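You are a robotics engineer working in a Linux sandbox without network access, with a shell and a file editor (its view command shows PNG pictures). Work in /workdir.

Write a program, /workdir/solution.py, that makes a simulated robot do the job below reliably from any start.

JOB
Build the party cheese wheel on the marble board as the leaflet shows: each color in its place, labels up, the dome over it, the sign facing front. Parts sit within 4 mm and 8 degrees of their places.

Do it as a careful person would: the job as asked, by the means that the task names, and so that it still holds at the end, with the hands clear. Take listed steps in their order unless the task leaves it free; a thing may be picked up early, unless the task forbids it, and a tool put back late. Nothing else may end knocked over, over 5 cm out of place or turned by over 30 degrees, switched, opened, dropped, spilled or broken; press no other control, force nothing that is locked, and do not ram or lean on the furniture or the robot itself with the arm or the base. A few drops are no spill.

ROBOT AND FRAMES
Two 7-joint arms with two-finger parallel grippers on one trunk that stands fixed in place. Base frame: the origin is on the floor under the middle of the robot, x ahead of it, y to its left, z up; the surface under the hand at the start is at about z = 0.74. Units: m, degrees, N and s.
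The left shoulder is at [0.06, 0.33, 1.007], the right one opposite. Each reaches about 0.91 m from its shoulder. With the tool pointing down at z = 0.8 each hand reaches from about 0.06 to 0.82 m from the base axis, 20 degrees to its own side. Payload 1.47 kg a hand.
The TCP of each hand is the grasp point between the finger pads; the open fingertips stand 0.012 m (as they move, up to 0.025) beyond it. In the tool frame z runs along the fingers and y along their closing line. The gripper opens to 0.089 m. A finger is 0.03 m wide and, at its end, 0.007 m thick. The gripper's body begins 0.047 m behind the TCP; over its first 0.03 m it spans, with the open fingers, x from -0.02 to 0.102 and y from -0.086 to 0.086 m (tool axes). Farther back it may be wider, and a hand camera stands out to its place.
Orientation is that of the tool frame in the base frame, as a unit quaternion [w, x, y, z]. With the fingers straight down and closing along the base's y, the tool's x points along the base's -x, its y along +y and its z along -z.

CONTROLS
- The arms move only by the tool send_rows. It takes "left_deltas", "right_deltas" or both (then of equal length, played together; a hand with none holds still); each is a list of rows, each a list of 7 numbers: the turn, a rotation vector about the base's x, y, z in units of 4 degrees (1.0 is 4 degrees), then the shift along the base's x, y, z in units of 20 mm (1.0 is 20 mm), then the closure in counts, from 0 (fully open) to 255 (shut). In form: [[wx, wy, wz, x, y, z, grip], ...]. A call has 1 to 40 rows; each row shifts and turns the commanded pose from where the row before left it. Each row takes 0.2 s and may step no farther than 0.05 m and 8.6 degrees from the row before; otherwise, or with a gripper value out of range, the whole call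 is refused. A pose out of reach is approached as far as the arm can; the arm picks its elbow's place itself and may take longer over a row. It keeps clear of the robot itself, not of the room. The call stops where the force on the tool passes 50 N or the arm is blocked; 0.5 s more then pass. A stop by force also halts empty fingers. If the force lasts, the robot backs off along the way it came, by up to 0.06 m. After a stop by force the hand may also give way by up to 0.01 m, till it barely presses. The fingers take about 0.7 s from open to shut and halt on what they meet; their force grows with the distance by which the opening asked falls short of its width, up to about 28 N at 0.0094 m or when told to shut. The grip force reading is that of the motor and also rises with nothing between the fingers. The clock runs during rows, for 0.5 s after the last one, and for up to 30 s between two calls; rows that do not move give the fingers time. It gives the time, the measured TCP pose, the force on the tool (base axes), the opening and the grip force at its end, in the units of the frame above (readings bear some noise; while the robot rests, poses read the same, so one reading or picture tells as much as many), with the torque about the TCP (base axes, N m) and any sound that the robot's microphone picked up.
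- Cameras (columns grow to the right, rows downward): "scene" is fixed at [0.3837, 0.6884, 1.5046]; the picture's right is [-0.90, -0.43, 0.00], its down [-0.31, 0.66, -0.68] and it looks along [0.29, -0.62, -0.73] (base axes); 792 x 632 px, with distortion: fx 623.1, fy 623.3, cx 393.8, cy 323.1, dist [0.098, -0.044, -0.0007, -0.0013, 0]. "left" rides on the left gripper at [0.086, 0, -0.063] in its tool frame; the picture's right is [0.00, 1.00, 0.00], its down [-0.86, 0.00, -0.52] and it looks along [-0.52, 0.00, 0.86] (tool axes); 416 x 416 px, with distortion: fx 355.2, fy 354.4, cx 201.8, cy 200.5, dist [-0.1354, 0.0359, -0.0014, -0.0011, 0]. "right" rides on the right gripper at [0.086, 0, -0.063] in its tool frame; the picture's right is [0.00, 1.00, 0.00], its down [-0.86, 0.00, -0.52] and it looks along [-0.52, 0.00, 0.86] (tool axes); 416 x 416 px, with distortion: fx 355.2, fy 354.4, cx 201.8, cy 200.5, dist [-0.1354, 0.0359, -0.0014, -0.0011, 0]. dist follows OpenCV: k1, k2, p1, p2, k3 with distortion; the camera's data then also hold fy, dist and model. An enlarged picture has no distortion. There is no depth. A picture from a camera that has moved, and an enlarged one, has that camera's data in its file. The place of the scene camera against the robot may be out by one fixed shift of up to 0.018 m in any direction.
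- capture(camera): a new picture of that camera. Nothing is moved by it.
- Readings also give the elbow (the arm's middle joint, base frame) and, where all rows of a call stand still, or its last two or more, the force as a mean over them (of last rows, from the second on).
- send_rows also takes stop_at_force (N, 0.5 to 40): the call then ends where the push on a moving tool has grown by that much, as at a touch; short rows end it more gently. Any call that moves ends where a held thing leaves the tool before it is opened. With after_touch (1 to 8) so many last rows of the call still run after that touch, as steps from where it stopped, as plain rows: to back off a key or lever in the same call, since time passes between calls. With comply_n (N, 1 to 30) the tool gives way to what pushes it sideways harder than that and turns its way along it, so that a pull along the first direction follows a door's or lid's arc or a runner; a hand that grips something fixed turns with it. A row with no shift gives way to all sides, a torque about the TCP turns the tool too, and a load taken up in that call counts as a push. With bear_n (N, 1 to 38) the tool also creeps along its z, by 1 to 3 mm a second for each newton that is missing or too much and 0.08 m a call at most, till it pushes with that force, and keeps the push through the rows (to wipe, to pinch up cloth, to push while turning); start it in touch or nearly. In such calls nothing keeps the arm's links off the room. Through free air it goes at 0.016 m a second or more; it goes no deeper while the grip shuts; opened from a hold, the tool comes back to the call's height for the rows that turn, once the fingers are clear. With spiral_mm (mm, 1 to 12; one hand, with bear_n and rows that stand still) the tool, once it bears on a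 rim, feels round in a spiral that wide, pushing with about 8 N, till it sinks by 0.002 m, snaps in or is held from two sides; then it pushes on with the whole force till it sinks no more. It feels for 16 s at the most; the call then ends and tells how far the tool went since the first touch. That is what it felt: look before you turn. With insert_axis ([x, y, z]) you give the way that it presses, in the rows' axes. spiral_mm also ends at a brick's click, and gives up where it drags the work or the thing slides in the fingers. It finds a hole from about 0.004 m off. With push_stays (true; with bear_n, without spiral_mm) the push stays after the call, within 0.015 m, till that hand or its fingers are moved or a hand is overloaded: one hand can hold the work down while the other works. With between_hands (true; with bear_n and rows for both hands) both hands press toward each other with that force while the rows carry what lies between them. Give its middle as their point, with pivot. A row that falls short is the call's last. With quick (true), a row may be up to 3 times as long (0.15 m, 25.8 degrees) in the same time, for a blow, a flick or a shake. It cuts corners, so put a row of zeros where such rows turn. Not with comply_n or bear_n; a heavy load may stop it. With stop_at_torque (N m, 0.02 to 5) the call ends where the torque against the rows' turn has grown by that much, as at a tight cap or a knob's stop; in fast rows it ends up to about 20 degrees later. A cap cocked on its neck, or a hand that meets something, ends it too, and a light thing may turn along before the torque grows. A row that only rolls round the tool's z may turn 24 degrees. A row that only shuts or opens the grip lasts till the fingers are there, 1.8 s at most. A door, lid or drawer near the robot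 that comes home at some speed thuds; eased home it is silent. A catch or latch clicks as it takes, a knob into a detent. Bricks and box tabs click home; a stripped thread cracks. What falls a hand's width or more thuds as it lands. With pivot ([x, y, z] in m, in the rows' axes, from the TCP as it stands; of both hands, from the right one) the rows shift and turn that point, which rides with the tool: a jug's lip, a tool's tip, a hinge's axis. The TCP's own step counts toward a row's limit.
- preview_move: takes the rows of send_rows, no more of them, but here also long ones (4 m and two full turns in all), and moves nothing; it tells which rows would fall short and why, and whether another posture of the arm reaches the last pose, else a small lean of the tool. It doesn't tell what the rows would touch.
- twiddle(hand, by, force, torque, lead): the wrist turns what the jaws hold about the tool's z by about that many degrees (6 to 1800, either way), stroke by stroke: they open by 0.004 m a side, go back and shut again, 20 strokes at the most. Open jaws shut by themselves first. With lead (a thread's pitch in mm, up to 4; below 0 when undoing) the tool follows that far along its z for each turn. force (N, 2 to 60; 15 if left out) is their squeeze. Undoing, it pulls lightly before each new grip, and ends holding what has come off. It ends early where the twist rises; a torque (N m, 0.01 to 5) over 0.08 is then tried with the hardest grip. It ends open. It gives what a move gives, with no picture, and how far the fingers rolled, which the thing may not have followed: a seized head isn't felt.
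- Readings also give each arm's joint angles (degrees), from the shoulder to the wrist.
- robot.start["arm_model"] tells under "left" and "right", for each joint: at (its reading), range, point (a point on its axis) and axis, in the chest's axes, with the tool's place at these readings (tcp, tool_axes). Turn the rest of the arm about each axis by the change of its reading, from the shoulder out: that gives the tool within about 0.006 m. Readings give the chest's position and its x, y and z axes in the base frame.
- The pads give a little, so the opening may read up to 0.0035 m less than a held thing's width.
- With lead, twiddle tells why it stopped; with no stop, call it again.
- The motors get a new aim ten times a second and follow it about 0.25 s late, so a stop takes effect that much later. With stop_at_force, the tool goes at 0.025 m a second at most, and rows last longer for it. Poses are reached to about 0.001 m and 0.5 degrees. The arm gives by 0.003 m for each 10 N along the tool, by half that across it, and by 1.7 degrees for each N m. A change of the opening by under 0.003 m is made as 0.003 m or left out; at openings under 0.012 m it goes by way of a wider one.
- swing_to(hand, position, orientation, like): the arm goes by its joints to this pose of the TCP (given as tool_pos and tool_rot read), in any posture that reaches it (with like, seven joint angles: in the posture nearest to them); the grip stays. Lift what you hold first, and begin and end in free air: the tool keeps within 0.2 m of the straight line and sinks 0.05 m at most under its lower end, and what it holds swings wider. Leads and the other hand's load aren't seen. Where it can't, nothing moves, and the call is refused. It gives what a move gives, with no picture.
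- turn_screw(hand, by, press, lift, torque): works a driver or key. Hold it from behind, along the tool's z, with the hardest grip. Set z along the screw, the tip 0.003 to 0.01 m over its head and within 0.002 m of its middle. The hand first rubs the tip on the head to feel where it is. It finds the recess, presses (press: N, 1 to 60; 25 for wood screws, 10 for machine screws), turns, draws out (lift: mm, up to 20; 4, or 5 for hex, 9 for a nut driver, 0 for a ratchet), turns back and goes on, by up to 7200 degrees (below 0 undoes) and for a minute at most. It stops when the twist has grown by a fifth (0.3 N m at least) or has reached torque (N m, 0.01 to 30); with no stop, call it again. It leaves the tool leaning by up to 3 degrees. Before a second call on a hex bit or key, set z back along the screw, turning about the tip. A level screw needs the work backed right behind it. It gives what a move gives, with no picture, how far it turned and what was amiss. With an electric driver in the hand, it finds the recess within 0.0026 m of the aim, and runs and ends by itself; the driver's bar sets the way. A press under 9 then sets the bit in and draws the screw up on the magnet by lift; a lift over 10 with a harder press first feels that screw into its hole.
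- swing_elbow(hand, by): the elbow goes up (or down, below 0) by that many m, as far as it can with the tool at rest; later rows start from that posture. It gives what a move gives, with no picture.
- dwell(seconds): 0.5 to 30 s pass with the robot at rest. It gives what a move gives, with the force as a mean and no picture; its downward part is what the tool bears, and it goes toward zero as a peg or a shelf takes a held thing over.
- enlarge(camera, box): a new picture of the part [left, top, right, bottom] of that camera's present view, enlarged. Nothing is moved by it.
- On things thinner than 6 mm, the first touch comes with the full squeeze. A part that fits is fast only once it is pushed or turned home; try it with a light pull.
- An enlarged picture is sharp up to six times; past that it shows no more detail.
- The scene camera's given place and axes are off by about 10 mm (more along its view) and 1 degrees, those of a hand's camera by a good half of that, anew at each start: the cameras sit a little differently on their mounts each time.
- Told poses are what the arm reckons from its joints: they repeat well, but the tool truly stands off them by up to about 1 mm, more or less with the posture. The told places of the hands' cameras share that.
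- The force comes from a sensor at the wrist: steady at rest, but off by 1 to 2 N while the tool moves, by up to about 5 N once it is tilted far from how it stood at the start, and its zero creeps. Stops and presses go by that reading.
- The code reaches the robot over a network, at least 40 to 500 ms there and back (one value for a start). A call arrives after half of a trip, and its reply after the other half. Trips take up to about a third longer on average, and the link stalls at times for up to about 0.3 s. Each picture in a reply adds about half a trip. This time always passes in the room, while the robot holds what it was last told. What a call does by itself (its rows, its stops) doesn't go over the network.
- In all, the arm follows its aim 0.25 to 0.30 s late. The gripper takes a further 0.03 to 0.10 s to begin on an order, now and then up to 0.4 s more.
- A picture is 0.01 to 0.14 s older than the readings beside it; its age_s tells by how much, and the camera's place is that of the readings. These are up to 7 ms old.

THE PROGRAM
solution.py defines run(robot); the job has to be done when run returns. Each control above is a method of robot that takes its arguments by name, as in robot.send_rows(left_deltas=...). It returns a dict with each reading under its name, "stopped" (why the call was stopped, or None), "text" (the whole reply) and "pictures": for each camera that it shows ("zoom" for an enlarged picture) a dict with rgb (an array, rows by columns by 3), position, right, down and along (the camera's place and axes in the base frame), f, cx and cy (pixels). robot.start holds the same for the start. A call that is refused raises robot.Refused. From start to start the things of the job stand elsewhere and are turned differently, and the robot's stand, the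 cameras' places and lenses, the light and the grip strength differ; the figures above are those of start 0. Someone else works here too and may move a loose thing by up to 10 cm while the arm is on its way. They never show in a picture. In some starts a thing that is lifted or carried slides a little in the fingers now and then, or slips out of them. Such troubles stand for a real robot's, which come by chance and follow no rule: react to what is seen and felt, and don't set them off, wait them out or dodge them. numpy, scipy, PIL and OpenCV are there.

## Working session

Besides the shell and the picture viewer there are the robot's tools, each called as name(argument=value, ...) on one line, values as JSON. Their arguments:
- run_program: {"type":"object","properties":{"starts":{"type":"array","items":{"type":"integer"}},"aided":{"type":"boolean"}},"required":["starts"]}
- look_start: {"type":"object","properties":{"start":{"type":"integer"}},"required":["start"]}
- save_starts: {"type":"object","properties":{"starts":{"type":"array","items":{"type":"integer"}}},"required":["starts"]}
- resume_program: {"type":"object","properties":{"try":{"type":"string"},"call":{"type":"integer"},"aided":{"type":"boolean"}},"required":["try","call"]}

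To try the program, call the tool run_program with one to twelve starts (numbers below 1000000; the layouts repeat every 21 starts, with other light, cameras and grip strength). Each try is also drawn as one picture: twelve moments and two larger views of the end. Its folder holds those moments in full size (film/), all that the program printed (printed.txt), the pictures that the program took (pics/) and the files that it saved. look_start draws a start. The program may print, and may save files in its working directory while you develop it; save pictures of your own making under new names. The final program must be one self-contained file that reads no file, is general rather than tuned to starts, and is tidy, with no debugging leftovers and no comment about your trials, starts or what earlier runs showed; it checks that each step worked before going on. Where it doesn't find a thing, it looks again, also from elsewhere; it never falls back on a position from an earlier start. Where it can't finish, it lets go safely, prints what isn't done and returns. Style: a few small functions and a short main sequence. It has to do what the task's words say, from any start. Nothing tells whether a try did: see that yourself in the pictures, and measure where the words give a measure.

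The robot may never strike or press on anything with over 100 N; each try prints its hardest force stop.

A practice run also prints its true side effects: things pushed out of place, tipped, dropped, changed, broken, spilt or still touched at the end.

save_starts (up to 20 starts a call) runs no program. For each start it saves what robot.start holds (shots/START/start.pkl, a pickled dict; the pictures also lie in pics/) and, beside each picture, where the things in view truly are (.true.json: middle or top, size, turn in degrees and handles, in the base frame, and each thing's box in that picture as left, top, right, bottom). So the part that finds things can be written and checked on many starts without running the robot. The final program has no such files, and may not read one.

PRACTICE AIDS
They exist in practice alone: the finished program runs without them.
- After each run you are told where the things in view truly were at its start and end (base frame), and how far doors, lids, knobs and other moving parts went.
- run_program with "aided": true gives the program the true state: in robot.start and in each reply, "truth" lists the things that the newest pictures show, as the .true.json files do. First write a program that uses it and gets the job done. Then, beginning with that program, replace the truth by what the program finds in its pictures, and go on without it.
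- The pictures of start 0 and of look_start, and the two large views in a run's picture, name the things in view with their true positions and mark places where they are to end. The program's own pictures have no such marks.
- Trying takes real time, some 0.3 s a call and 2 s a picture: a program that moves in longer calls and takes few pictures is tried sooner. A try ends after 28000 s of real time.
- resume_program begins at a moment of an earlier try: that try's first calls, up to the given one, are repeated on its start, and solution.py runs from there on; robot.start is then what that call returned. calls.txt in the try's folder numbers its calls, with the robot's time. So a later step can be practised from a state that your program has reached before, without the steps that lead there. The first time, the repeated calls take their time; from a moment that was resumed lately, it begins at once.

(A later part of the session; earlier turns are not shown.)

View /workdir/dev/m1.png

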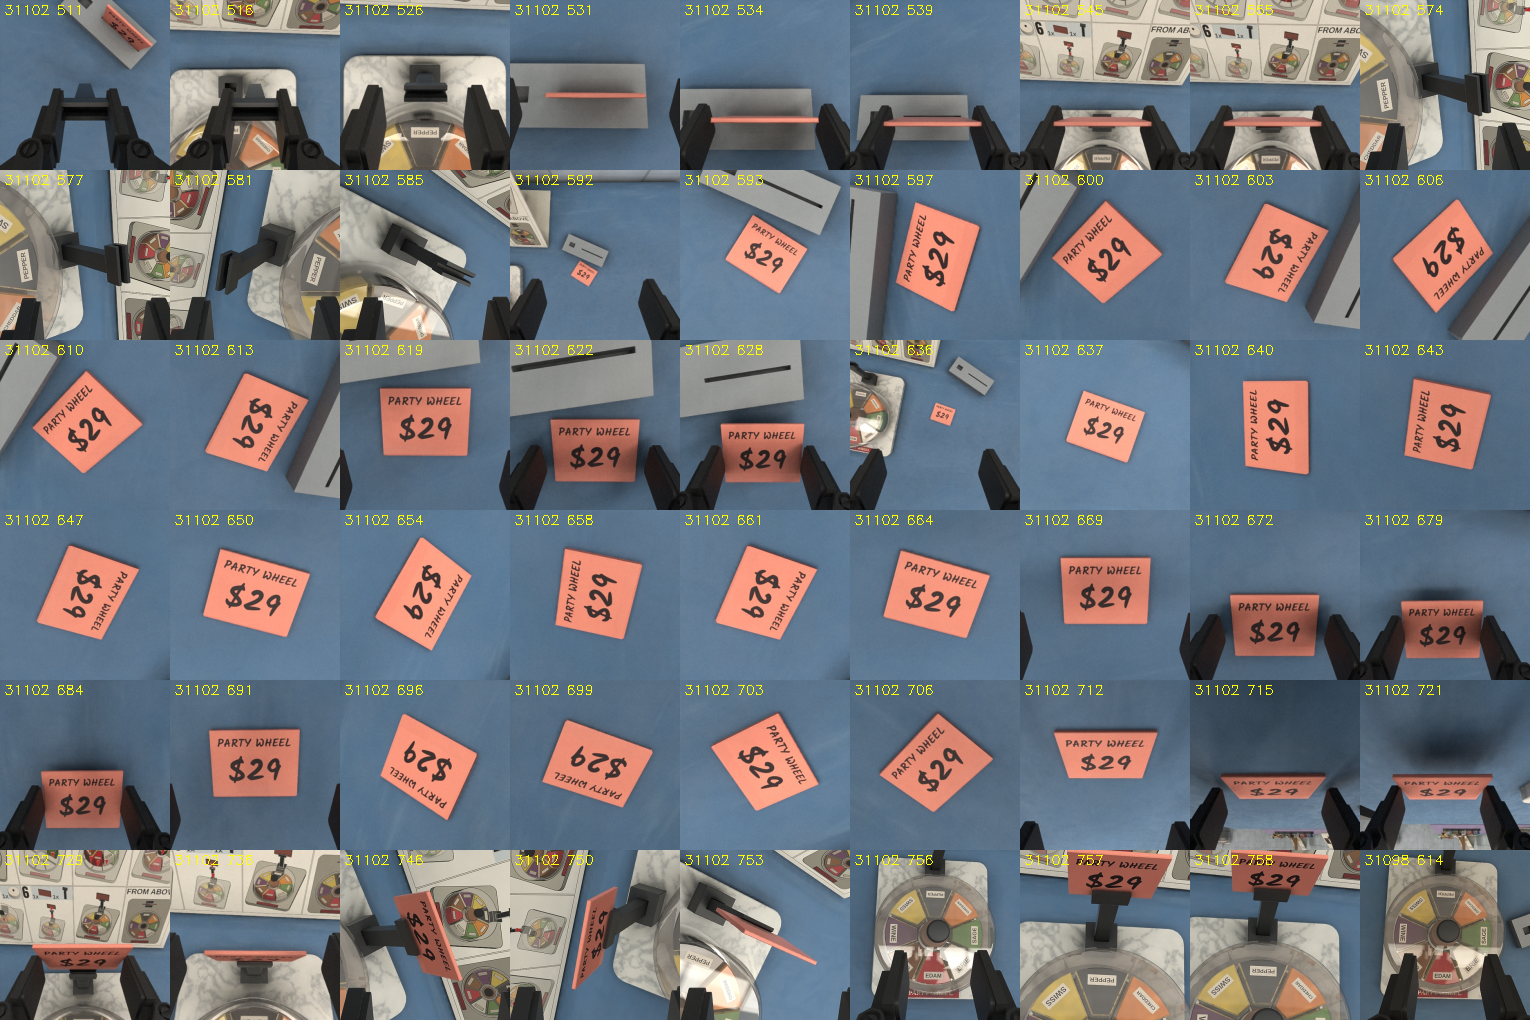

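```bash
cd /workdir && cmp solution.py dev/final_034.py && echo same && wc -l solution.py src/*.py && ls
```

```text
same
  1628 solution.py
   193 src/1_geometry.py
   251 src/2_vision.py
   239 src/3_arm.py
   128 src/4_bench.py
   419 src/5_survey.py
   136 src/6_plan.py
   279 src/7_handling.py
  3273 total
dev
pics
runs
shots
solution.py
src
start0
```

```bash
cd /workdir && sed -n 1,420p solution.py
```

```text
"""Build the party cheese wheel on the marble board, in the order of the leaflet.

Every thing is known by its shape. The hand cameras are calibrated on the board, the shapes are
found in their pictures, and each part is looked at again before it is gripped, while it is held
and after it is let go. Poses are 4 x 4 matrices in the base frame; units are m and degrees.
"""
import collections
import contextlib
import copy
import functools
import itertools
from dataclasses import dataclass, field

import cv2
import numpy as np
from numpy.linalg import inv, norm
from scipy.ndimage import gaussian_filter
from scipy.optimize import least_squares, linear_sum_assignment
from scipy.spatial import ConvexHull
from scipy.spatial.transform import Rotation

TABLE = 0.74
UP = np.array([0.0, 0.0, 1.0])


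class Trouble(Exception):
    """A step did not work out, and has to be looked at anew."""


class NoGrip(Trouble):
    """There is no grip that takes a thing where it has to go."""


class GiveUp(Exception):
    """The job cannot be finished."""


# ---------------------------------------------------------------- poses

def frame(shift=(0, 0, 0), turn=(0, 0, 0)):
    pose = np.eye(4)
    pose[:3, :3] = Rotation.from_rotvec(np.asarray(turn, float), degrees=True).as_matrix()
    pose[:3, 3] = shift
    return pose


def level(x=0.0, y=0.0, z=0.0, yaw=0.0):
    c, s = np.cos(np.radians(yaw)), np.sin(np.radians(yaw))
    return np.array([[c, -s, 0, x], [s, c, 0, y], [0, 0, 1, z], [0, 0, 0, 1.0]])


def moved(pose, shift):
    return level(*shift) @ pose


def apply(pose, points):
    return points @ pose[:3, :3].T + pose[:3, 3]


def turn_between(a, b):
    """The rotation vector, in base axes, that turns pose a into pose b."""
    return Rotation.from_matrix(b[:3, :3] @ a[:3, :3].T).as_rotvec(degrees=True)


def gap(a, b):
    return norm(b[:3, 3] - a[:3, 3]), norm(turn_between(a, b))


def heading(pose):
    return np.degrees(np.arctan2(-pose[0, 1], pose[1, 1]))


def wrap(angle):
    return (angle + 180) % 360 - 180


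def unit(vectors):
    return vectors / np.maximum(norm(vectors, axis=-1, keepdims=True), 1e-12)


# ---------------------------------------------------------------- shapes

def box(xs, ys, zs):
    return np.array(list(itertools.product(xs, ys, zs)), float)


def flat(outline, z):
    return np.column_stack([outline, np.full(len(outline), z)])


def rectangle(x, y, length, width, z):
    return flat([x, y] + np.array([[-1, -1], [1, -1], [1, 1], [-1, 1], [-1, -1]]) * [length / 2, width / 2], z)


def arc(radius, z, half=180.0, steps=32):
    angles = np.radians(np.linspace(-half, half, steps + 1))
    return flat(radius * np.column_stack([np.cos(angles), np.sin(angles)]), z)


def lathe(*profile):
    return np.vstack([arc(radius, z)[1:] for radius, z in profile])


def drum(radius, bottom, top, rounding):
    shoulder = np.radians([0, 22.5, 45, 67.5, 90])
    return lathe((radius, bottom), *zip(radius - rounding * (1 - np.cos(shoulder)), top - rounding * (1 - np.sin(shoulder))))


def hull_edges(corners):
    """The edges of a convex solid: both ends, and the normals of the two faces that meet there."""
    hull = ConvexHull(corners)
    normals = hull.equations[:, :3]
    for i, others in enumerate(hull.neighbors):
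        for k, j in enumerate(others):
            if j > i and normals[i] @ normals[j] < 0.9995:
                yield *corners[np.delete(hull.simplices[i], k)], normals[i], normals[j]


def hull_planes(corners):
    return np.unique(ConvexHull(corners).equations.round(6), axis=0)


def sample_edges(edges, pitch):
    """Points along the edges, and the index of the edge that each lies on."""
    counts = [max(1, round(norm(edge[1] - edge[0]) / pitch)) for edge in edges]
    points = [a + np.outer((np.arange(n) + 0.5) / n, b - a) for (a, b, *_), n in zip(edges, counts)]
    return np.vstack(points), np.repeat(np.arange(len(edges)), counts)


class Shape:
    """Convex solids with lines marked on their tops. Clear solids hide nothing; unseen ones only take up room."""

    def __init__(self, solids, marks=(), clear=(), unseen=(), pitch=0.003):
        edges = [edge for solid in (*solids, *clear) for edge in hull_edges(solid)]
        lines = [(a, b, UP, UP) for mark in marks for a, b in zip(mark, mark[1:])]
        self.points, index = sample_edges(edges + lines, pitch)
        table = np.array(edges + lines)[index]
        self.tangents = unit(table[:, 1] - table[:, 0])
        self.normals = table[:, 2:]
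        self.sharp = (index >= len(edges)) | ((table[:, 2] * table[:, 3]).sum(1) < 0.87)
        self.opaque = [hull_planes(solid) for solid in solids]
        self.bulk = self.opaque + [hull_planes(solid) for solid in (*clear, *unseen)]
        self.corners = np.vstack([*solids, *clear, *unseen])
        skin = np.vstack([self.corners, sample_edges(edges, 0.008)[0]])
        self.skin = skin[np.unique((skin / 0.004).round(), axis=0, return_index=True)[1]]
        seen = np.vstack([*solids, *clear])
        self.middle = (seen.min(0) + seen.max(0)) / 2
        self.girth = np.sort(np.ptp(seen, axis=0))[0]
        self.radius = norm(seen - self.middle, axis=1).max()
        self.span = norm(self.corners - self.middle, axis=1).max()

    def distance(self, pose, points):
        """How far the points are from the shape, at the least; below zero inside it."""
        local = apply(inv(pose), points)
        far = norm(local - self.middle, axis=1) - self.span
        near = far < 0.05
        if near.any():
            far[near] = np.min([(local[near] @ p[:, :3].T + p[:, 3]).max(1) for p in self.bulk], axis=0)
        return far


def wedge_ring(z, inset=0.0):
    rind = arc(0.0799 - inset, z, np.degrees(np.arcsin((0.0286 - 1.3 * inset) / (0.0799 - inset))), 6)
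    return np.vstack([rind, box([0.0281 + inset], np.array([-1, 1]) * (0.0095 - 0.67 * inset), [z])]) - [WEDGE_RADIUS, 0, 0]


def board_shape():
    """The board's origin lies under the middle of the wheel, with x toward the socket."""
    def slab(bottom, top):
        return np.vstack([apply(level(0.018 + 0.11 * x, 0.085 * y, 0, np.degrees(np.arctan2(y, x))), arc(0.0199, z, 45, 4))
                          for x, y, z in box([-1, 1], [-1, 1], [bottom, top])])

    spokes = [apply(level(yaw=22.5 + 45 * k), box([0.031, 0.078], [y], [0.0277])) for k in range(8) for y in (-0.0012, 0.0012)]
    rings = [arc(0.0845, 0.032, steps=64), arc(0.081, 0.032, steps=64), arc(0.0271, 0.032), arc(0.0232, 0.032)]
    return Shape([slab(0.0015, 0.019), box([SOCKET - 0.0158, SOCKET + 0.0158], [-0.0178, 0.0178], [0.02, 0.0458])],
                 [rectangle(SOCKET, 0, 0.0124, 0.016, 0.046), rectangle(-0.101, 0, 0.0158, 0.1, 0.0201), *spokes, *rings],
                 unseen=[slab(0, 0.02), lathe((0.085, 0.02), (0.085, 0.032))], pitch=0.005)


WEDGE_RADIUS, SOCKET = 0.054, 0.122
BOARD = board_shape()
LEAFLET = Shape([np.vstack([box([x], [-0.21, 0.21], [z]) for x, z in ((0, 0), (0.153, 0.265), (0.155, 0.264), (0.003, 0))])],
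                unseen=[box([0.1, 0.195], [-0.21, 0.21], [0, 0.1])], pitch=0.01)
WEDGE = Shape([np.vstack([wedge_ring(0, 0.0015), wedge_ring(0.0026), wedge_ring(0.0417), wedge_ring(0.044, 0.0015)])],
              [rectangle(0.0117, 0, 0.0114, 0.0304, 0.0442)])
JAR = Shape([lathe((0.0205, 0), (0.022, 0.0018), (0.022, 0.049), (0.0206, 0.052)), drum(0.0212, 0.052, 0.064, 0.0023)])
DOME = Shape([drum(0.0148, 0.0914, 0.1087, 0.003)], clear=[drum(0.0896, 0, 0.081, 0.0079)], pitch=0.008)
POST = Shape([box([-0.006, 0.006], [-0.008, 0.008], [0, 0.1003]), box([-0.006, 0.006], [-0.016, 0.016], [0.1003, 0.1158])],
             [box([x], [-0.016, 0.016], [0.116]) for x in (-0.003, 0.003)])
SIGN = Shape([box([-0.0015, 0.0015], [-0.035, 0.035], [0, 0.058])])
BLOCK = Shape([box([-0.028, 0.028], [-0.07, 0.07], [0, 0.0216])], [rectangle(0, 0.046, 0.014, 0.018, 0.0218)], pitch=0.005)
SIGN_IN_BLOCK = level(0.0006, -0.024, 0.010)
SIGN_IN_POST = level(z=0.104)


# ---------------------------------------------------------------- pictures

# How far a fit may shift (m) and turn (degrees) a shape along and about x, y and z.
ON_TABLE = (0.02, 0.02, 0.0002, 0.1, 0.1, 20)
ANY_WAY = (0.01, 0.01, 0.01, 5, 5, 10)
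WIDE = (0.01, 0.01, 0.01, 15, 15, 15)
SEATED = (0.005, 0.005, 0.003, 3, 3, 5)
IN_SLOT = (0.005, 0.005, 0.0003, 0.3, 4, 3)
IN_HAND = (0.005, 0.0008, 0.005, 1, 8, 1.5)
HANGING = (0.005, 0.0008, 0.005, 0.4, 0.4, 1.5)


def hidden(points, eye, solids, swell):
    """Which points the solids, grown by swell, hide from the eye."""
    result = np.zeros(len(points), bool)
    for planes in solids:
        height = points @ planes[:, :3].T + planes[:, 3] - swell
        slope = (eye - points) @ planes[:, :3].T
        crossing = -height / np.where(np.abs(slope) < 1e-12, 1e-12, slope)
        result |= np.where(slope < 0, crossing, 0).max(1).clip(0) < np.where(slope >= 0, crossing, 1).min(1).clip(max=1)
    return result


class View:
    """An undistorted picture, the told and the true place of its camera, and what is known to block its sight."""

    def __init__(self, picture, told, mount, screens):
        self.told, self.pose = told, told @ mount
        self.eye = self.pose[:3, 3]
        self.f, self.centre = picture["f"], np.array([picture["cx"], picture["cy"]])
        self.rgb = cv2.GaussianBlur(picture["rgb"].astype(np.float32), (0, 0), 0.8)
        self.size = np.array(self.rgb.shape[1::-1])
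        self.screens = list(screens)
        self.tone = np.sqrt(self.rgb / max(self.rgb.mean(), 40.0) + 0.03)
        self.edges = self._edge_map()
        self.solid = self._not_table()

    def _edge_map(self):
        """Edge strength from 0 to 1, with twice the edge's direction as its phase."""
        tone = cv2.GaussianBlur(self.tone, (0, 0), 0.7)
        slope = (cv2.Sobel(tone, cv2.CV_32F, 1, 0) + 1j * cv2.Sobel(tone, cv2.CV_32F, 0, 1)) / 8
        doubled = (slope ** 2).sum(2)
        return doubled / (np.abs(doubled) + 0.012 ** 2)

    def _not_table(self):
        """From 0 on the blue table top to 1 on everything else."""
        red, green, blue = np.moveaxis(self.rgb + 4, 2, 0)
        blueness = np.minimum((green - red) / (green + red), (blue - green) / (blue + green))
        table = (blueness > 0.05) & (green > 35)
        if table.mean() < 0.02:
            return np.ones_like(green)
        pale = (0.7 - blueness / np.median(blueness[table])) / 0.3
        dark = (0.65 - green / np.median(green[table])) / 0.15
        return np.maximum(pale, dark).clip(0, 1)

    def project(self, points):
        local = (points - self.eye) @ self.pose[:3, :3]
        return self.f * local[..., :2] / np.maximum(local[..., 2:], 1e-3) + self.centre

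    def ground(self, pixels, z):
        rays = flat((pixels - self.centre) / self.f, 1) @ self.pose[:3, :3].T
        return self.eye + rays * (z - self.eye[2]) / np.minimum(rays[:, 2:], -0.05)

    def metres_per_pixel(self, points):
        return np.maximum((points - self.eye) @ self.pose[:3, 2], 0.01) / self.f

    def sees(self, points):
        pixels = self.project(points)
        seen = ((pixels > 2) & (pixels < self.size - 3)).all(1)
        for shape, pose in self.screens:
            eye, local = apply(inv(pose), self.eye), apply(inv(pose), points)
            near = seen & (norm(np.cross(unit(local - eye), shape.middle - eye), axis=1) < shape.radius + 0.002)
            if near.any():
                seen[near] = ~hidden(local[near], eye, shape.opaque, 0.0008)
        return seen

    def at(self, image, pixels):
        x, y = np.moveaxis(np.clip(pixels + 0.5, 0, self.size - 1).astype(int), -1, 0)
        return image[y, x]

    def outline(self, shape, pose):
        """The shape's edge points in sight: places, pixels, outward normals, which of them lie on
        its silhouette, and what share they are of those that face the camera."""
        eye = apply(inv(pose), self.eye)
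        facing = np.einsum("nkj,nj->nk", shape.normals, eye - shape.points) > 0
        rim = facing[:, 0] != facing[:, 1]
        index = np.flatnonzero(rim | (facing[:, 0] & shape.sharp))
        index = index[~hidden(shape.points[index], eye, shape.opaque, -1e-4)]
        seen = self.sees(apply(pose, shape.points[index]))
        index = index[seen]
        points = apply(pose, shape.points[index])
        pixels = self.project(points)
        along = unit(self.project(points + 1e-4 * shape.tangents[index] @ pose[:3, :3].T) - pixels)
        outward = self.project(points + 1e-4 * shape.normals[index].sum(1) @ pose[:3, :3].T) - pixels
        normals = along[:, ::-1] * [1, -1]
        normals[(normals * outward).sum(1) < 0] *= -1
        return points, pixels, normals, rim[index], seen.sum() / max(len(seen), 1)

    def seek_edges(self, pixels, normals, window):
        """For each pixel, how far along its normal the likeliest edge lies, and how clear it is."""
        steps = np.arange(-np.ceil(window) - 1, np.ceil(window) + 1.1, 0.5)
        profile = 0
        for side in (-1.2, 0, 1.2):
            line = (pixels + side * normals[:, ::-1] * [1, -1])[:, None] + steps[:, None] * normals[:, None]
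            profile += cv2.remap(self.tone, line.astype(np.float32), None, cv2.INTER_LINEAR, borderMode=cv2.BORDER_REPLICATE) / 3
        slope = norm(profile[:, 2:] - profile[:, :-2], axis=2)
        before, here, after, steps = slope[:, :-2], slope[:, 1:-1], slope[:, 2:], steps[2:-2]
        merit = ((here >= before) & (here > after)) * np.sqrt(here) * np.exp(-(steps / window) ** 2)
        best = np.arange(len(pixels)), merit.argmax(1)
        fine = (before - after)[best] / np.minimum((before - 2 * here + after)[best], -1e-9) / 4
        return steps[best[1]] + fine.clip(-0.5, 0.5), (merit[best] > 0) * (here[best] / 0.02).clip(0, 1) ** 2


def rate(view, shape, pose, on_table=False, shifts=np.zeros((1, 2))):
    """How well the picture shows the shape there, up to 1, for each shift in pixels."""
    points, pixels, normals, rim, share = view.outline(shape, pose)
    if rim.sum() < 12 or share < (0.7 if on_table else 0.25 * (len(points) < 60)):
        return np.zeros(len(shifts))
    places = pixels + shifts[:, None]
    score = (view.at(view.edges, places) * (normals @ [1, -1j]) ** 2).real.mean(1)
    step = normals[rim] * np.maximum(0.0014 / view.metres_per_pixel(points[rim]), 1.5)[:, None]
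    inside, outside = places[:, rim] - step, places[:, rim] + 2 * step
    if on_table and shape is not DOME:
        score = (score + (view.at(view.solid, inside) - view.at(view.solid, outside)).mean(1)) / 2
    if shape is SIGN:
        red, green, _ = np.moveaxis(view.at(view.rgb, inside), 2, 0)
        score *= (1.5 * (red > 1.2 * green).mean(1)).clip(0, 1)
    return score


def fit(views, shape, pose, slack, window=0.005, axes=np.eye(4)):
    """Move the shape, as far as the slack about the given axes allows, till its edges lie on those seen."""
    pivot = moved(axes, apply(pose, shape.middle) - axes[:3, 3])
    scale = np.r_[slack[:3], np.radians(slack[3:])]
    total = np.zeros(6)
    for reach in np.geomspace(window, 0.0008, 6):
        rows = []
        for view in views:
            points, pixels, normals, _, _ = view.outline(shape, pose)
            if len(points) < 12:
                continue
            size = view.metres_per_pixel(points)
            offsets, clear = view.seek_edges(pixels, normals, max(2.0, reach / size.mean()))
            ray = -(normals * (pixels - view.centre)).sum(1) / view.f
            push = np.column_stack([normals, ray]) @ view.pose[:3, :3].T @ pivot[:3, :3]
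            noise = np.maximum(max(reach / 4, 0.0002), 0.4 * size)
            rows.append(np.column_stack([push / noise[:, None], np.cross(apply(inv(pivot), points), push) / noise[:, None],
                                         offsets * size / noise, clear * min(1, 40 / len(points))]))
        if not rows:
            break
        jacobian, errors, trust = np.split(np.vstack(rows), [6, 7], axis=1)
        jacobian, step = jacobian * scale, np.zeros(6)
        for _ in range(6):
            weights = trust[:, 0] / (1 + (errors[:, 0] - jacobian @ step) ** 2 / 2)
            step = np.linalg.solve(jacobian.T * weights @ jacobian + np.eye(6), jacobian.T @ (weights * errors[:, 0]) - total)
        total += step
        pose = pivot @ frame(step[:3] * scale[:3], step[3:] * slack[3:]) @ inv(pivot) @ pose
    return pose


def best_of(views, shape, poses, on_table=False):
    """The highest score that any of the poses gets, and that pose."""
    scores = [np.mean([rate(view, shape, pose, on_table)[0] for view in views] or [0]) for pose in poses]
    return max(scores), poses[np.argmax(scores)]


def search(view, shape, poses, reach, slack=ON_TABLE, on_table=False, axes=np.eye(4)):
    """The best fit, and its score, of the shape at any of the poses, shifted level by up to reach."""
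    middle = apply(poses[0], shape.middle)
    grid = flat(box(*[np.linspace(-reach, reach, 19)] * 2, [0])[:, :2], 0)
    shifts = view.project(middle + grid) - view.project(middle)
    scores = np.array([rate(view, shape, pose, on_table, shifts) for pose in poses])
    fits = [fit([view], shape, moved(poses[k], grid[scores[k].argmax()]), slack, max(0.004, reach / 5), axes)
            for k in np.argsort(-scores.max(1))[:3]]
    return best_of([view], shape, fits, on_table)


def roughened(view):
    """The view with its edges spread over a few millimetres, and with nothing to block its sight."""
    rough, spread = copy.copy(view), 0.002 / view.metres_per_pixel(view.ground(view.size[None] / 2, TABLE))[0]
    edges = gaussian_filter(view.edges, spread) * spread
    rough.edges, rough.screens = edges / np.maximum(np.abs(edges), 1), []
    return rough


def reddened(view):
    """The view with only its red to fit to, so that no edge behind the sign is taken for one of its own."""
    red, light = copy.copy(view), view.rgb / max(view.rgb.mean(), 40.0)
    red.tone = np.dstack([(light[..., 0] - light[..., 1:].max(2)).clip(0)] * 3)
    return red


def rate_roughly(view, shape, pose, spots):
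    """How well the edges suit a shape that is turned like the pose, with its middle at each of the spots."""
    _, pixels, normals, _, _ = view.outline(shape, pose)
    every = len(pixels) // 40 + 1
    shifts = view.project(spots) - view.project(apply(pose, shape.middle))
    matches = (view.at(view.edges, pixels[::every] + shifts[:, None]) * (normals[::every] @ [1, -1j]) ** 2).real
    return matches.sum(1) / max(matches.shape[1], 20)


def sight_any_way(views, shape, spots, floor):
    """Likely poses of a shape that lies any way on or a little above the floor, in line with one of the spots in the first view."""
    top, *sides = map(roughened, views)
    centre = top.ground(top.size[None] / 2, spots[0, 2])[0]
    poses = [frame(centre, turn) @ level(*-shape.middle) for turn in Rotation.random(3000, 0).as_rotvec(degrees=True)]
    poses = [pose for pose in poses if shape is not DOME or pose[2, 2] > 0.6]
    scores = np.array([rate_roughly(top, shape, pose, spots) for pose in poses])
    pairs = [(k, at) for at in range(len(spots)) for k in np.argsort(-scores[:, at])[:6]]
    found = []
    for k, at in sorted(pairs, key=lambda pair: -scores[pair])[:600]:
        pose = frame(top.eye, np.degrees(np.cross(unit(centre - top.eye), unit(spots[at] - top.eye)))) @ level(*-top.eye) @ poses[k]
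        middle = apply(pose, shape.middle)
        lowest = floor + middle[2] - apply(pose, shape.corners)[:, 2].min()
        ray = np.vstack([top.ground(top.project(middle)[None], lowest + height) for height in np.arange(-0.004, 0.07, 0.004)])
        totals = scores[k, at] + sum(rate_roughly(view, shape, moved(pose, ray[5] - middle), ray) for view in sides)
        found.append((np.max(totals), moved(pose, ray[np.argmax(totals)] - middle)))
    found.sort(key=lambda item: -item[0])
    return [fit(views, shape, fit(views, shape, pose, WIDE, max(0.008, shape.radius / 6)), ANY_WAY, 0.003) for _, pose in found[:40]]


def spun(shape, rest, point, count):
    """The shape in a resting pose, with its middle over the point, turned every way."""
    middle = apply(rest, shape.middle)
    return [level(*point[:2], 0, yaw) @ moved(rest, [-middle[0], -middle[1], 0]) for yaw in np.arange(count) * 360 / count]
```

```bash
cd /workdir && sed -n 420,800p solution.py
```

```text
    return [level(*point[:2], 0, yaw) @ moved(rest, [-middle[0], -middle[1], 0]) for yaw in np.arange(count) * 360 / count]


def blobs(view):
    """The pixels in the middle of whatever stands on the table, thickest first, with their thickness."""
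    count, labels, stats, _ = cv2.connectedComponentsWithStats((view.solid < 0.5).astype(np.uint8))
    large = [k for k in range(1, count) if stats[k, cv2.CC_STAT_AREA] > 0.02 * labels.size]
    if not large:
        return
    top = np.zeros(labels.shape, np.uint8)
    cv2.fillConvexPoly(top, cv2.convexHull(cv2.findNonZero(np.isin(labels, large).astype(np.uint8))), 1)
    filled = cv2.morphologyEx((view.solid >= 0.5).astype(np.uint8), cv2.MORPH_CLOSE, np.ones((5, 5)))
    depth = cv2.distanceTransform(np.pad(top & filled, 1), cv2.DIST_L2, 5)[1:-1, 1:-1]
    ridge = np.where(depth >= cv2.dilate(depth, np.ones((3, 3))) - 0.5, depth, 0)
    while ridge.max() > 1.5:
        pixel = np.array(np.unravel_index(ridge.argmax(), ridge.shape)[::-1])
        size = view.metres_per_pixel(view.ground(pixel[None], TABLE + 0.03))[0]
        yield pixel, 2 * ridge.max() * size
        cv2.circle(ridge, pixel.tolist(), int(max(0.018 / size, 0.8 * ridge.max())), 0, -1)


def colours(view, pose, points):
    """The colours at those of a thing's points that are in sight."""
    points = apply(pose, points)
    return view.at(view.rgb, view.project(points[view.sees(points)]))


# ---------------------------------------------------------------- arms

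DOWN = frame(turn=(0, 180, 0))
CAMERA = frame((0.0862, 0, -0.0632), (0, -31.1, 0)) @ level(yaw=90)
SHOULDER = {"left": np.array([0.06, 0.33, 1.007]), "right": np.array([0.06, -0.33, 1.007])}
UPPER_ARM, FOREARM, WRIST_OFFSET, TOOL_LENGTH = 0.2977, 0.3512, 0.076, 0.247
REACH = 0.638
OPEN = 0.089
HOME_POSTURE = (-15, -5, 0, 115, 0, 75, -15)


def fingertip(opening):
    """How far the fingertips stand beyond the TCP."""
    return np.interp(opening, [0, 0.03, 0.051, 0.061, OPEN], [0.0246, 0.025, 0.0228, 0.0207, 0.012])


class Gripper:
    """The hand at one opening: the shape that its camera sees, and points with the room they need."""
    made = {}

    def __init__(self, opening):
        half, tip = opening / 2, fingertip(opening)
        pad = np.vstack([box([-0.015, 0.015], [half, half + 0.007], [tip - 0.04, tip - 0.003]),
                         box([-0.012, 0.012], [half, half + 0.007], [tip])])
        back = box([-0.011, 0.011], [half + 0.002, half + 0.0135], [tip - 0.048, tip - 0.01])
        link = np.vstack([box([-0.016, 0.016], [half, half + 0.02], [tip - 0.04]), box([-0.016, 0.016], [0.01], [-0.06]),
                          box([-0.012, 0.012], [0.052 + 0.77 * half], [-0.053 - 0.35 * half])])
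        fingers = [solid * [1, side, 1] for solid in (pad, back, link) for side in (1, -1)]
        body = [box([-0.024, 0.024], [-0.052, 0.052], [-0.15, -0.05]), box([0.066, 0.106], [-0.016, 0.016], [-0.11, -0.062]),
                box([-0.056, -0.024], [-0.02, 0.02], [-0.128, -0.088]), box([-0.04, 0.04], [-0.04, 0.04], [-0.29, -0.15])]
        self.shape = Shape(fingers, unseen=body, pitch=0.02)
        parts = [(fingers[:4], 0.004, 0.0), (fingers[4:], 0.012, 0.003), (body, 0.012, 0.01)]
        points = [sample_edges([e for solid in solids for e in hull_edges(solid)], pitch)[0] for solids, pitch, _ in parts]
        self.points = np.vstack(points)
        self.room = np.repeat([room for _, _, room in parts], [len(p) for p in points])

    @classmethod
    def at(cls, opening):
        key = int(round(1000 * min(max(opening, 0), OPEN)))
        if key not in cls.made:
            cls.made[key] = cls(key / 1000)
        return cls.made[key]


def wrist(hand, poses):
    """Where tool poses put the wrist, from the shoulder, and how far they twist the last joint."""
    x, z = poses[..., :3, 0], poses[..., :3, 2]
    flange = poses[..., :3, 3] - TOOL_LENGTH * z - SHOULDER[hand]
    out = unit(flange - (flange * z).sum(-1, keepdims=True) * z)
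    return flange - WRIST_OFFSET * out, np.degrees(np.arctan2((np.cross(out, x) * z).sum(-1), (out * x).sum(-1)))


def wrist_bend(hand, poses):
    """With the elbow high: how far the fingers bend down from the forearm, and how far sideways."""
    place, fingers = wrist(hand, poses)[0], poses[..., :3, 2]
    stretch, outward = norm(place, axis=-1), unit(place * [1, 1, 0])
    forearm = np.arccos(place[..., 2] / stretch) + np.arccos(((FOREARM ** 2 + stretch ** 2 - UPPER_ARM ** 2) / (2 * FOREARM * stretch)).clip(-1, 1))
    bend = np.arctan2((fingers * outward).sum(-1), fingers[..., 2]) % (2 * np.pi) - forearm
    return np.degrees(bend) - 12.7, np.degrees(np.arcsin(np.cross(outward, fingers)[..., 2].clip(-1, 1)))


def strain(hand, poses):
    """How awkward tool poses are for an arm; infinite where it should not go."""
    (place, twist), (bend, skew) = wrist(hand, poses), wrist_bend(hand, poses)
    stretch, across = norm(place, axis=-1), norm(place[..., :2], axis=-1)
    able = (stretch < REACH) & (across > 0.15) & (place[..., 0] > 0.03) & (np.abs(twist) < 160) & (poses[..., 2, 2] < -0.4) & (bend > -20)
    excess = [(stretch - 0.57) / 0.05, (np.abs(twist) - 120) / 30, (0.25 - across) / 0.08, (15 - bend) / 30, (np.abs(skew) - 20) / 30]
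    return np.where(able, (np.clip(excess, 0, None) ** 2).sum(0), np.inf)


def backed_off(poses, distance):
    """Tool poses drawn back as straight upward as the fingers' closing line allows."""
    closing, result = poses[..., :3, 1], poses.copy()
    result[..., :3, 3] += distance * unit(UP - closing * closing[..., 2:])
    return result


def drawn_in(hand, pose):
    """The pose, shifted level by as little as brings it comfortably into reach."""
    for _ in range(40):
        place, _ = wrist(hand, pose)
        sign = int(norm(place[:2]) < 0.14) - int(norm(place) > REACH)
        if not sign:
            break
        pose = moved(pose, 0.005 * sign * unit(place * [1, 1, 0]))
    return pose


def line(hand, start, end):
    """Poses on the way from start to end, turning the way round that the wrist allows."""
    yaw = wrap(heading(end) - heading(start))
    tilt = turn_between(start, level(yaw=-yaw) @ end)
    ways = []
    for spin in (yaw, yaw - np.copysign(360, yaw)):
        count = int(max(gap(start, end)[0] / 0.015, np.hypot(spin, 1.5 * norm(tilt)) / 7) + 0.999)
        way = [level(*(start[:3, 3] + t * (end - start)[:3, 3]), spin * t) @ frame(turn=tilt * t) @ moved(start, -start[:3, 3])
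               for t in np.linspace(0, 1, count + 1)]
        if np.abs(np.diff(wrist(hand, np.array(way))[1])).max(initial=0) < 180:
            return way[1:]
        ways.append(way[1:])
    return ways[0]


class Arm:
    """One arm, its gripper and its camera. The grip is the tool's pose in the load's frame; the source is where the load stood."""

    def __init__(self, robot, hand):
        self.robot, self.hand, self.state = robot, hand, robot.start
        self.closure = 0.0
        self.load = self.grip = self.width = self.source = None
        self.mount, self.offset = np.eye(4), np.zeros(3)
        self.model = {key: np.array(value) for key, value in robot.start["arm_model"][hand].items()}
        self.home = level(0.42, 1.4 * SHOULDER[hand][1], 1.06, 180) @ DOWN

    @property
    def pose(self):
        w, x, y, z = self.state[self.hand + "_tool_rot"]
        return frame(self.offset + self.state[self.hand + "_tool_pos"], Rotation.from_quat([x, y, z, w]).as_rotvec(degrees=True))

    @property
    def opening(self):
        return self.state[self.hand + "_width"]

    @property
    def holds(self):
        return self.load is not None and self.opening > self.width - 0.006

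    @property
    def flipped(self):
        _, _, upper_arm, _, forearm, bend, _ = self.state[self.hand + "_joint angles"]
        return abs(upper_arm) > 75 or abs(forearm) > 130 or bend < -25

    def linkage(self, joints):
        """The tool's pose at these joint angles, and how a degree of each joint shifts and turns it."""
        pose, lines = level(*self.state["chest position"]), []
        for point, axis, angle in zip(self.model["point"], self.model["axis"], joints - self.model["at"]):
            lines.append((apply(pose, point), pose[:3, :3] @ axis))
            pose = pose @ frame(point, axis * angle) @ level(*-point)
        tool = pose @ frame(self.model["tcp"], Rotation.from_matrix(self.model["tool_axes"].T).as_rotvec(degrees=True))
        points, axes = np.swapaxes(lines, 0, 1)
        return tool, np.hstack([np.radians(np.cross(axes, tool[:3, 3] - points)), axes]).T

    def postures(self, poses, joints=None):
        """Joint angles that pass smoothly through the poses, eased toward a high elbow and away from the limits."""
        exact, steady, eased = np.repeat([1e5, 300], 3), np.array([1, 1, 1, 1, 0.5, 0.5, 0.1]), np.array([0, 0, 0.45, 0, 0.4, 0, 0])
        joints = np.array(self.state[self.hand + "_joint angles"] if joints is None else joints, float)
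        for count, pose in enumerate(poses):
            last, ease = joints, eased * (count > 0)
            for _ in range(4):
                tool, slopes = self.linkage(joints)
                excess = joints - joints.clip(*(self.model["range"] + [10, -10]).T)
                rows = np.vstack([slopes * exact[:, None], np.diag(steady), np.diag(ease), np.diag(3.0 * (excess != 0))])
                wanted = np.r_[np.r_[(pose - tool)[:3, 3], turn_between(tool, pose)] * exact, (last - joints) * steady, -joints * ease, -3 * excess]
                step = np.linalg.lstsq(rows, wanted, rcond=None)[0]
                joints = joints + step / max(1, norm(step) / 20)
            yield joints

    def send(self, steps, **options):
        """Play steps of (turn, shift); tell whether they ran to their end."""
        rows = [[*map(float, np.r_[turn] / 4), *map(float, np.r_[shift] / 0.02), self.closure] for turn, shift in steps]
        self.state = self.robot.send_rows(**{self.hand + "_deltas": rows}, **options)
        return not self.state["stopped"]

    def rest(self, rows=2, **options):
        return self.send([(np.zeros(3), np.zeros(3))] * rows, **options)

    def set_opening(self, opening):
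        self.closure = float(np.clip(255 * (1 - opening / OPEN), 0, 255))
        self.rest(1)

    def shift_to(self, pose, step=0.012, **options):
        """A short, straight move; tell whether it ran to its end."""
        start = self.pose
        distance, angle = gap(start, pose)
        count = min(int(max(distance / step, angle / 6)) + 1, 38)
        piece = turn_between(start, pose) / count, (pose - start)[:3, 3] / count
        return self.send([piece] * count + [(np.zeros(3), np.zeros(3))] * 2, **options)

    def aim(self, pose, point):
        """Shift to a pose, and then finely, till a point that rides on the tool is where that pose puts it."""
        arrived = self.shift_to(pose)
        for _ in range(2):
            error = apply(pose, point) - apply(self.pose, point)
            if arrived and norm(error[:2]) > 0.0004:
                arrived = self.shift_to(moved(self.pose, 0.6 * error))
        if not arrived or gap(self.pose, pose)[0] > 0.004:
            raise Trouble("the hand did not get there")

    def feel_to(self, pose):
        """A slow move that ends at a touch; tell whether there was none."""
        return self.shift_to(pose, 0.005, stop_at_force=5)

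    def lower(self, depth):
        return self.feel_to(moved(self.pose, -depth * UP))

    def rise(self, height):
        if not self.shift_to(moved(self.pose, height * UP)):
            raise Trouble("the hand was stopped as it rose")

    def swing(self, pose, posture):
        """Go to a pose by the joints, or straight where that is refused."""
        position, (x, y, z, w) = (pose[:3, 3] - self.offset).tolist(), Rotation.from_matrix(pose[:3, :3]).as_quat().tolist()
        try:
            self.state = self.robot.swing_to(hand=self.hand, position=position, orientation=[w, x, y, z], like=posture.tolist())
        except self.robot.Refused:
            self.shift_to(pose, 0.03)
        if self.state["stopped"]:
            raise Trouble("the arm was stopped on its way")

    def unfold(self):
        """Swing, high above the table, into the posture that all later ones grow from."""
        self.rise(max(0.0, 1.02 - self.pose[2, 3]))
        self.swing(self.home, list(self.postures([self.home] * 8, HOME_POSTURE))[-1])

    def picture(self, target=None, radius=0.0):
        """What the camera sees, enlarged to the given radius round a target if there is one."""
        left = top = 0.0
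        side = 416.0
        if target is not None:
            local = apply(inv(self.pose @ CAMERA @ self.mount), target)
            lens = self.robot.start["pictures"][self.hand]
            ray, depth = local[:2] / max(local[2], 0.03), max(local[2], 0.03)
            middle = lens["f"] * ray / (1 - lens["dist"][0] * ray @ ray) + [lens["cx"], lens["cy"]]
            side = np.clip(2 * lens["f"] * radius / depth, 70, 416)
            left, top = np.clip(middle - side / 2, 0, 416 - side)
        reply = self.robot.enlarge(camera=self.hand, box=[int(v) for v in (left, top, left + side, top + side)])
        return View(reply["pictures"]["zoom"], self.pose @ CAMERA, self.mount, [(Gripper.at(self.opening).shape, self.pose)])


def viewpoints(hand, target, distance, slants=range(0, 60, 8), bearing=0, rolls=range(-180, 180, 15)):
    """Tool poses in reach whose camera faces the target: slant by slant, and the easiest roll first."""
    x, y = (target - SHOULDER[hand])[:2]
    for slant in slants:
        aim = level(*target, np.degrees(np.arctan2(y, x)) + bearing) @ frame(turn=(0, -slant, 0))
        poses = np.array([aim @ level(yaw=180 + roll) @ DOWN @ level(z=-distance, yaw=90) @ inv(CAMERA) for roll in rolls])
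        costs = strain(hand, poses)
        yield from (poses[k] for k in np.argsort(costs + poses[:, 2, 2]) if costs[k] < 2)


# ---------------------------------------------------------------- the table and the ways over it

@dataclass(eq=False)
class Thing:
    name: str
    shape: Shape
    pose: np.ndarray
    tints: list = field(default_factory=list)
    checked: bool = False

    @property
    def middle(self):
        return apply(self.pose, self.shape.middle)

    @property
    def upright(self):
        return self.pose[2, 2] > 0.95


class Bench:
    """The arms, the things that are known to be on the table, and the tool poses at which something went wrong."""

    def __init__(self, robot):
        self.arms = [Arm(robot, "left"), Arm(robot, "right")]
        self.things = []
        self.last_seen = {}
        self.mishaps = []

    def get(self, name):
        return next((thing for thing in self.things if thing.name == name), None)

    def forget(self, *things):
        self.last_seen.update({thing.name: thing.middle for thing in things if thing})
        self.things = [thing for thing in self.things if thing not in things]

    def nearest_arm(self, point):
        return self.arms[int(point[1] < 0)]

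    def screened(self, view, but=None):
        """The view, with all known things but one as blocks to its sight."""
        view.screens[1:] = [(thing.shape, thing.pose) for thing in self.things if thing is not but]
        return view

    def distance(self, points, but=None):
        """How far the points are from all things but one; below zero inside of any."""
        return np.min([thing.shape.distance(thing.pose, points) for thing in self.things if thing is not but], axis=0)

    def clearance(self, tool, opening, load=None, grip=None):
        """The room round the hand at a tool pose, leaving out the load; with a grip, also round the load."""
        hand = Gripper.at(opening)
        points, room = apply(tool, hand.points), hand.room
        if grip is not None:
            points = np.vstack([points, apply(tool @ inv(grip), load.shape.skin)])
            room = np.r_[room, np.zeros(len(load.shape.skin))]
        gaps = [(points[:, 2] - TABLE - room).min()]
        for thing in self.things:
            if thing is not load and norm(points - thing.middle, axis=1).min() < thing.shape.span + 0.05:
                gaps.append((thing.shape.distance(thing.pose, points) - room).min())
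                gaps.append(hand.shape.distance(tool, apply(thing.pose, thing.shape.skin)).min())
        return min(gaps)

    def is_clear(self, arm, tool):
        return self.clearance(tool, arm.opening, arm.load, arm.grip) > 0.012

    def way(self, arm, goal):
        """The lowest clear way to a tool pose on which the wrist does not flip: up, across and down."""
        start, far = arm.pose, len(line(arm.hand, arm.pose, goal)) > 4
        lowest = TABLE + 0.16 if far and not arm.load else min(start[2, 3], goal[2, 3])
        for height in np.arange(lowest, 1.2, 0.015):
            ends = [moved(pose, UP * max(0, height - pose[2, 3])) for pose in (start, goal)]
            across = [ends[0], *(drawn_in(arm.hand, pose) for pose in line(arm.hand, *ends))]
            flips = far and height < 1.05 and wrist_bend(arm.hand, np.array(across))[0].min() < 12
            if not flips and all(self.is_clear(arm, pose) for pose in across[1:-1]):
                return [start, *line(arm.hand, start, ends[0]), *across[1:], *line(arm.hand, across[-1], goal)]
        raise Trouble("there is no clear way for the arm")

    def keeps_to(self, arm, poses, postures):
        """Whether one swing from the first posture to the last stays near the poses and clear of things."""
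        marks = np.array([[0, 0, 0.03], [0.1, 0, -0.06], [0, 0, -0.15]])
        tools = [arm.linkage(joints)[0] for joints in np.linspace(postures[0], postures[-1], len(poses))]
        strays = [norm(apply(tool, marks) - apply(pose, marks), axis=1).max() for tool, pose in zip(tools, poses)]
        return max(strays) < 0.035 and all(stray < 0.003 or self.clearance(tool, arm.opening, arm.load, arm.grip) > 0.008 + stray / 4
                                           for tool, stray in zip(tools, strays))

    def travel(self, arm, goal):
        """Take an arm to a tool pose in as few swings as are safe. With a load they are short, and so slow."""
        if arm.flipped and not arm.load:
            arm.unfold()
        poses = self.way(arm, goal)
        postures, at = list(arm.postures(poses)), 0
        while at < len(poses) - 1:
            ends = range(min(at + (10 if arm.load else 30), len(poses) - 1), at + 1, -1)
            at = next((end for end in ends if self.keeps_to(arm, poses[at:end + 1], postures[at:end + 1])), at + 1)
            arm.swing(poses[at], postures[at])
        arm.rest()
        if gap(arm.pose, goal)[0] > 0.01:
            raise Trouble("the arm fell short")

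    def park(self, arm):
        if gap(arm.pose, arm.home)[0] > 0.02:
            self.travel(arm, arm.home)

    def go(self, arm, goal):
        """Take an arm to a tool pose, with the other one out of its way."""
        self.park(self.arms[1 - self.arms.index(arm)])
        self.travel(arm, goal)

    def face(self, arm, target, distance, **how):
        """Aim the camera at the target; tell whether there was a pose for that."""
        for pose in viewpoints(arm.hand, target, distance, **how):
            if self.clearance(pose, arm.opening) > 0.03:
                self.go(arm, pose)
                return True
        return False
```

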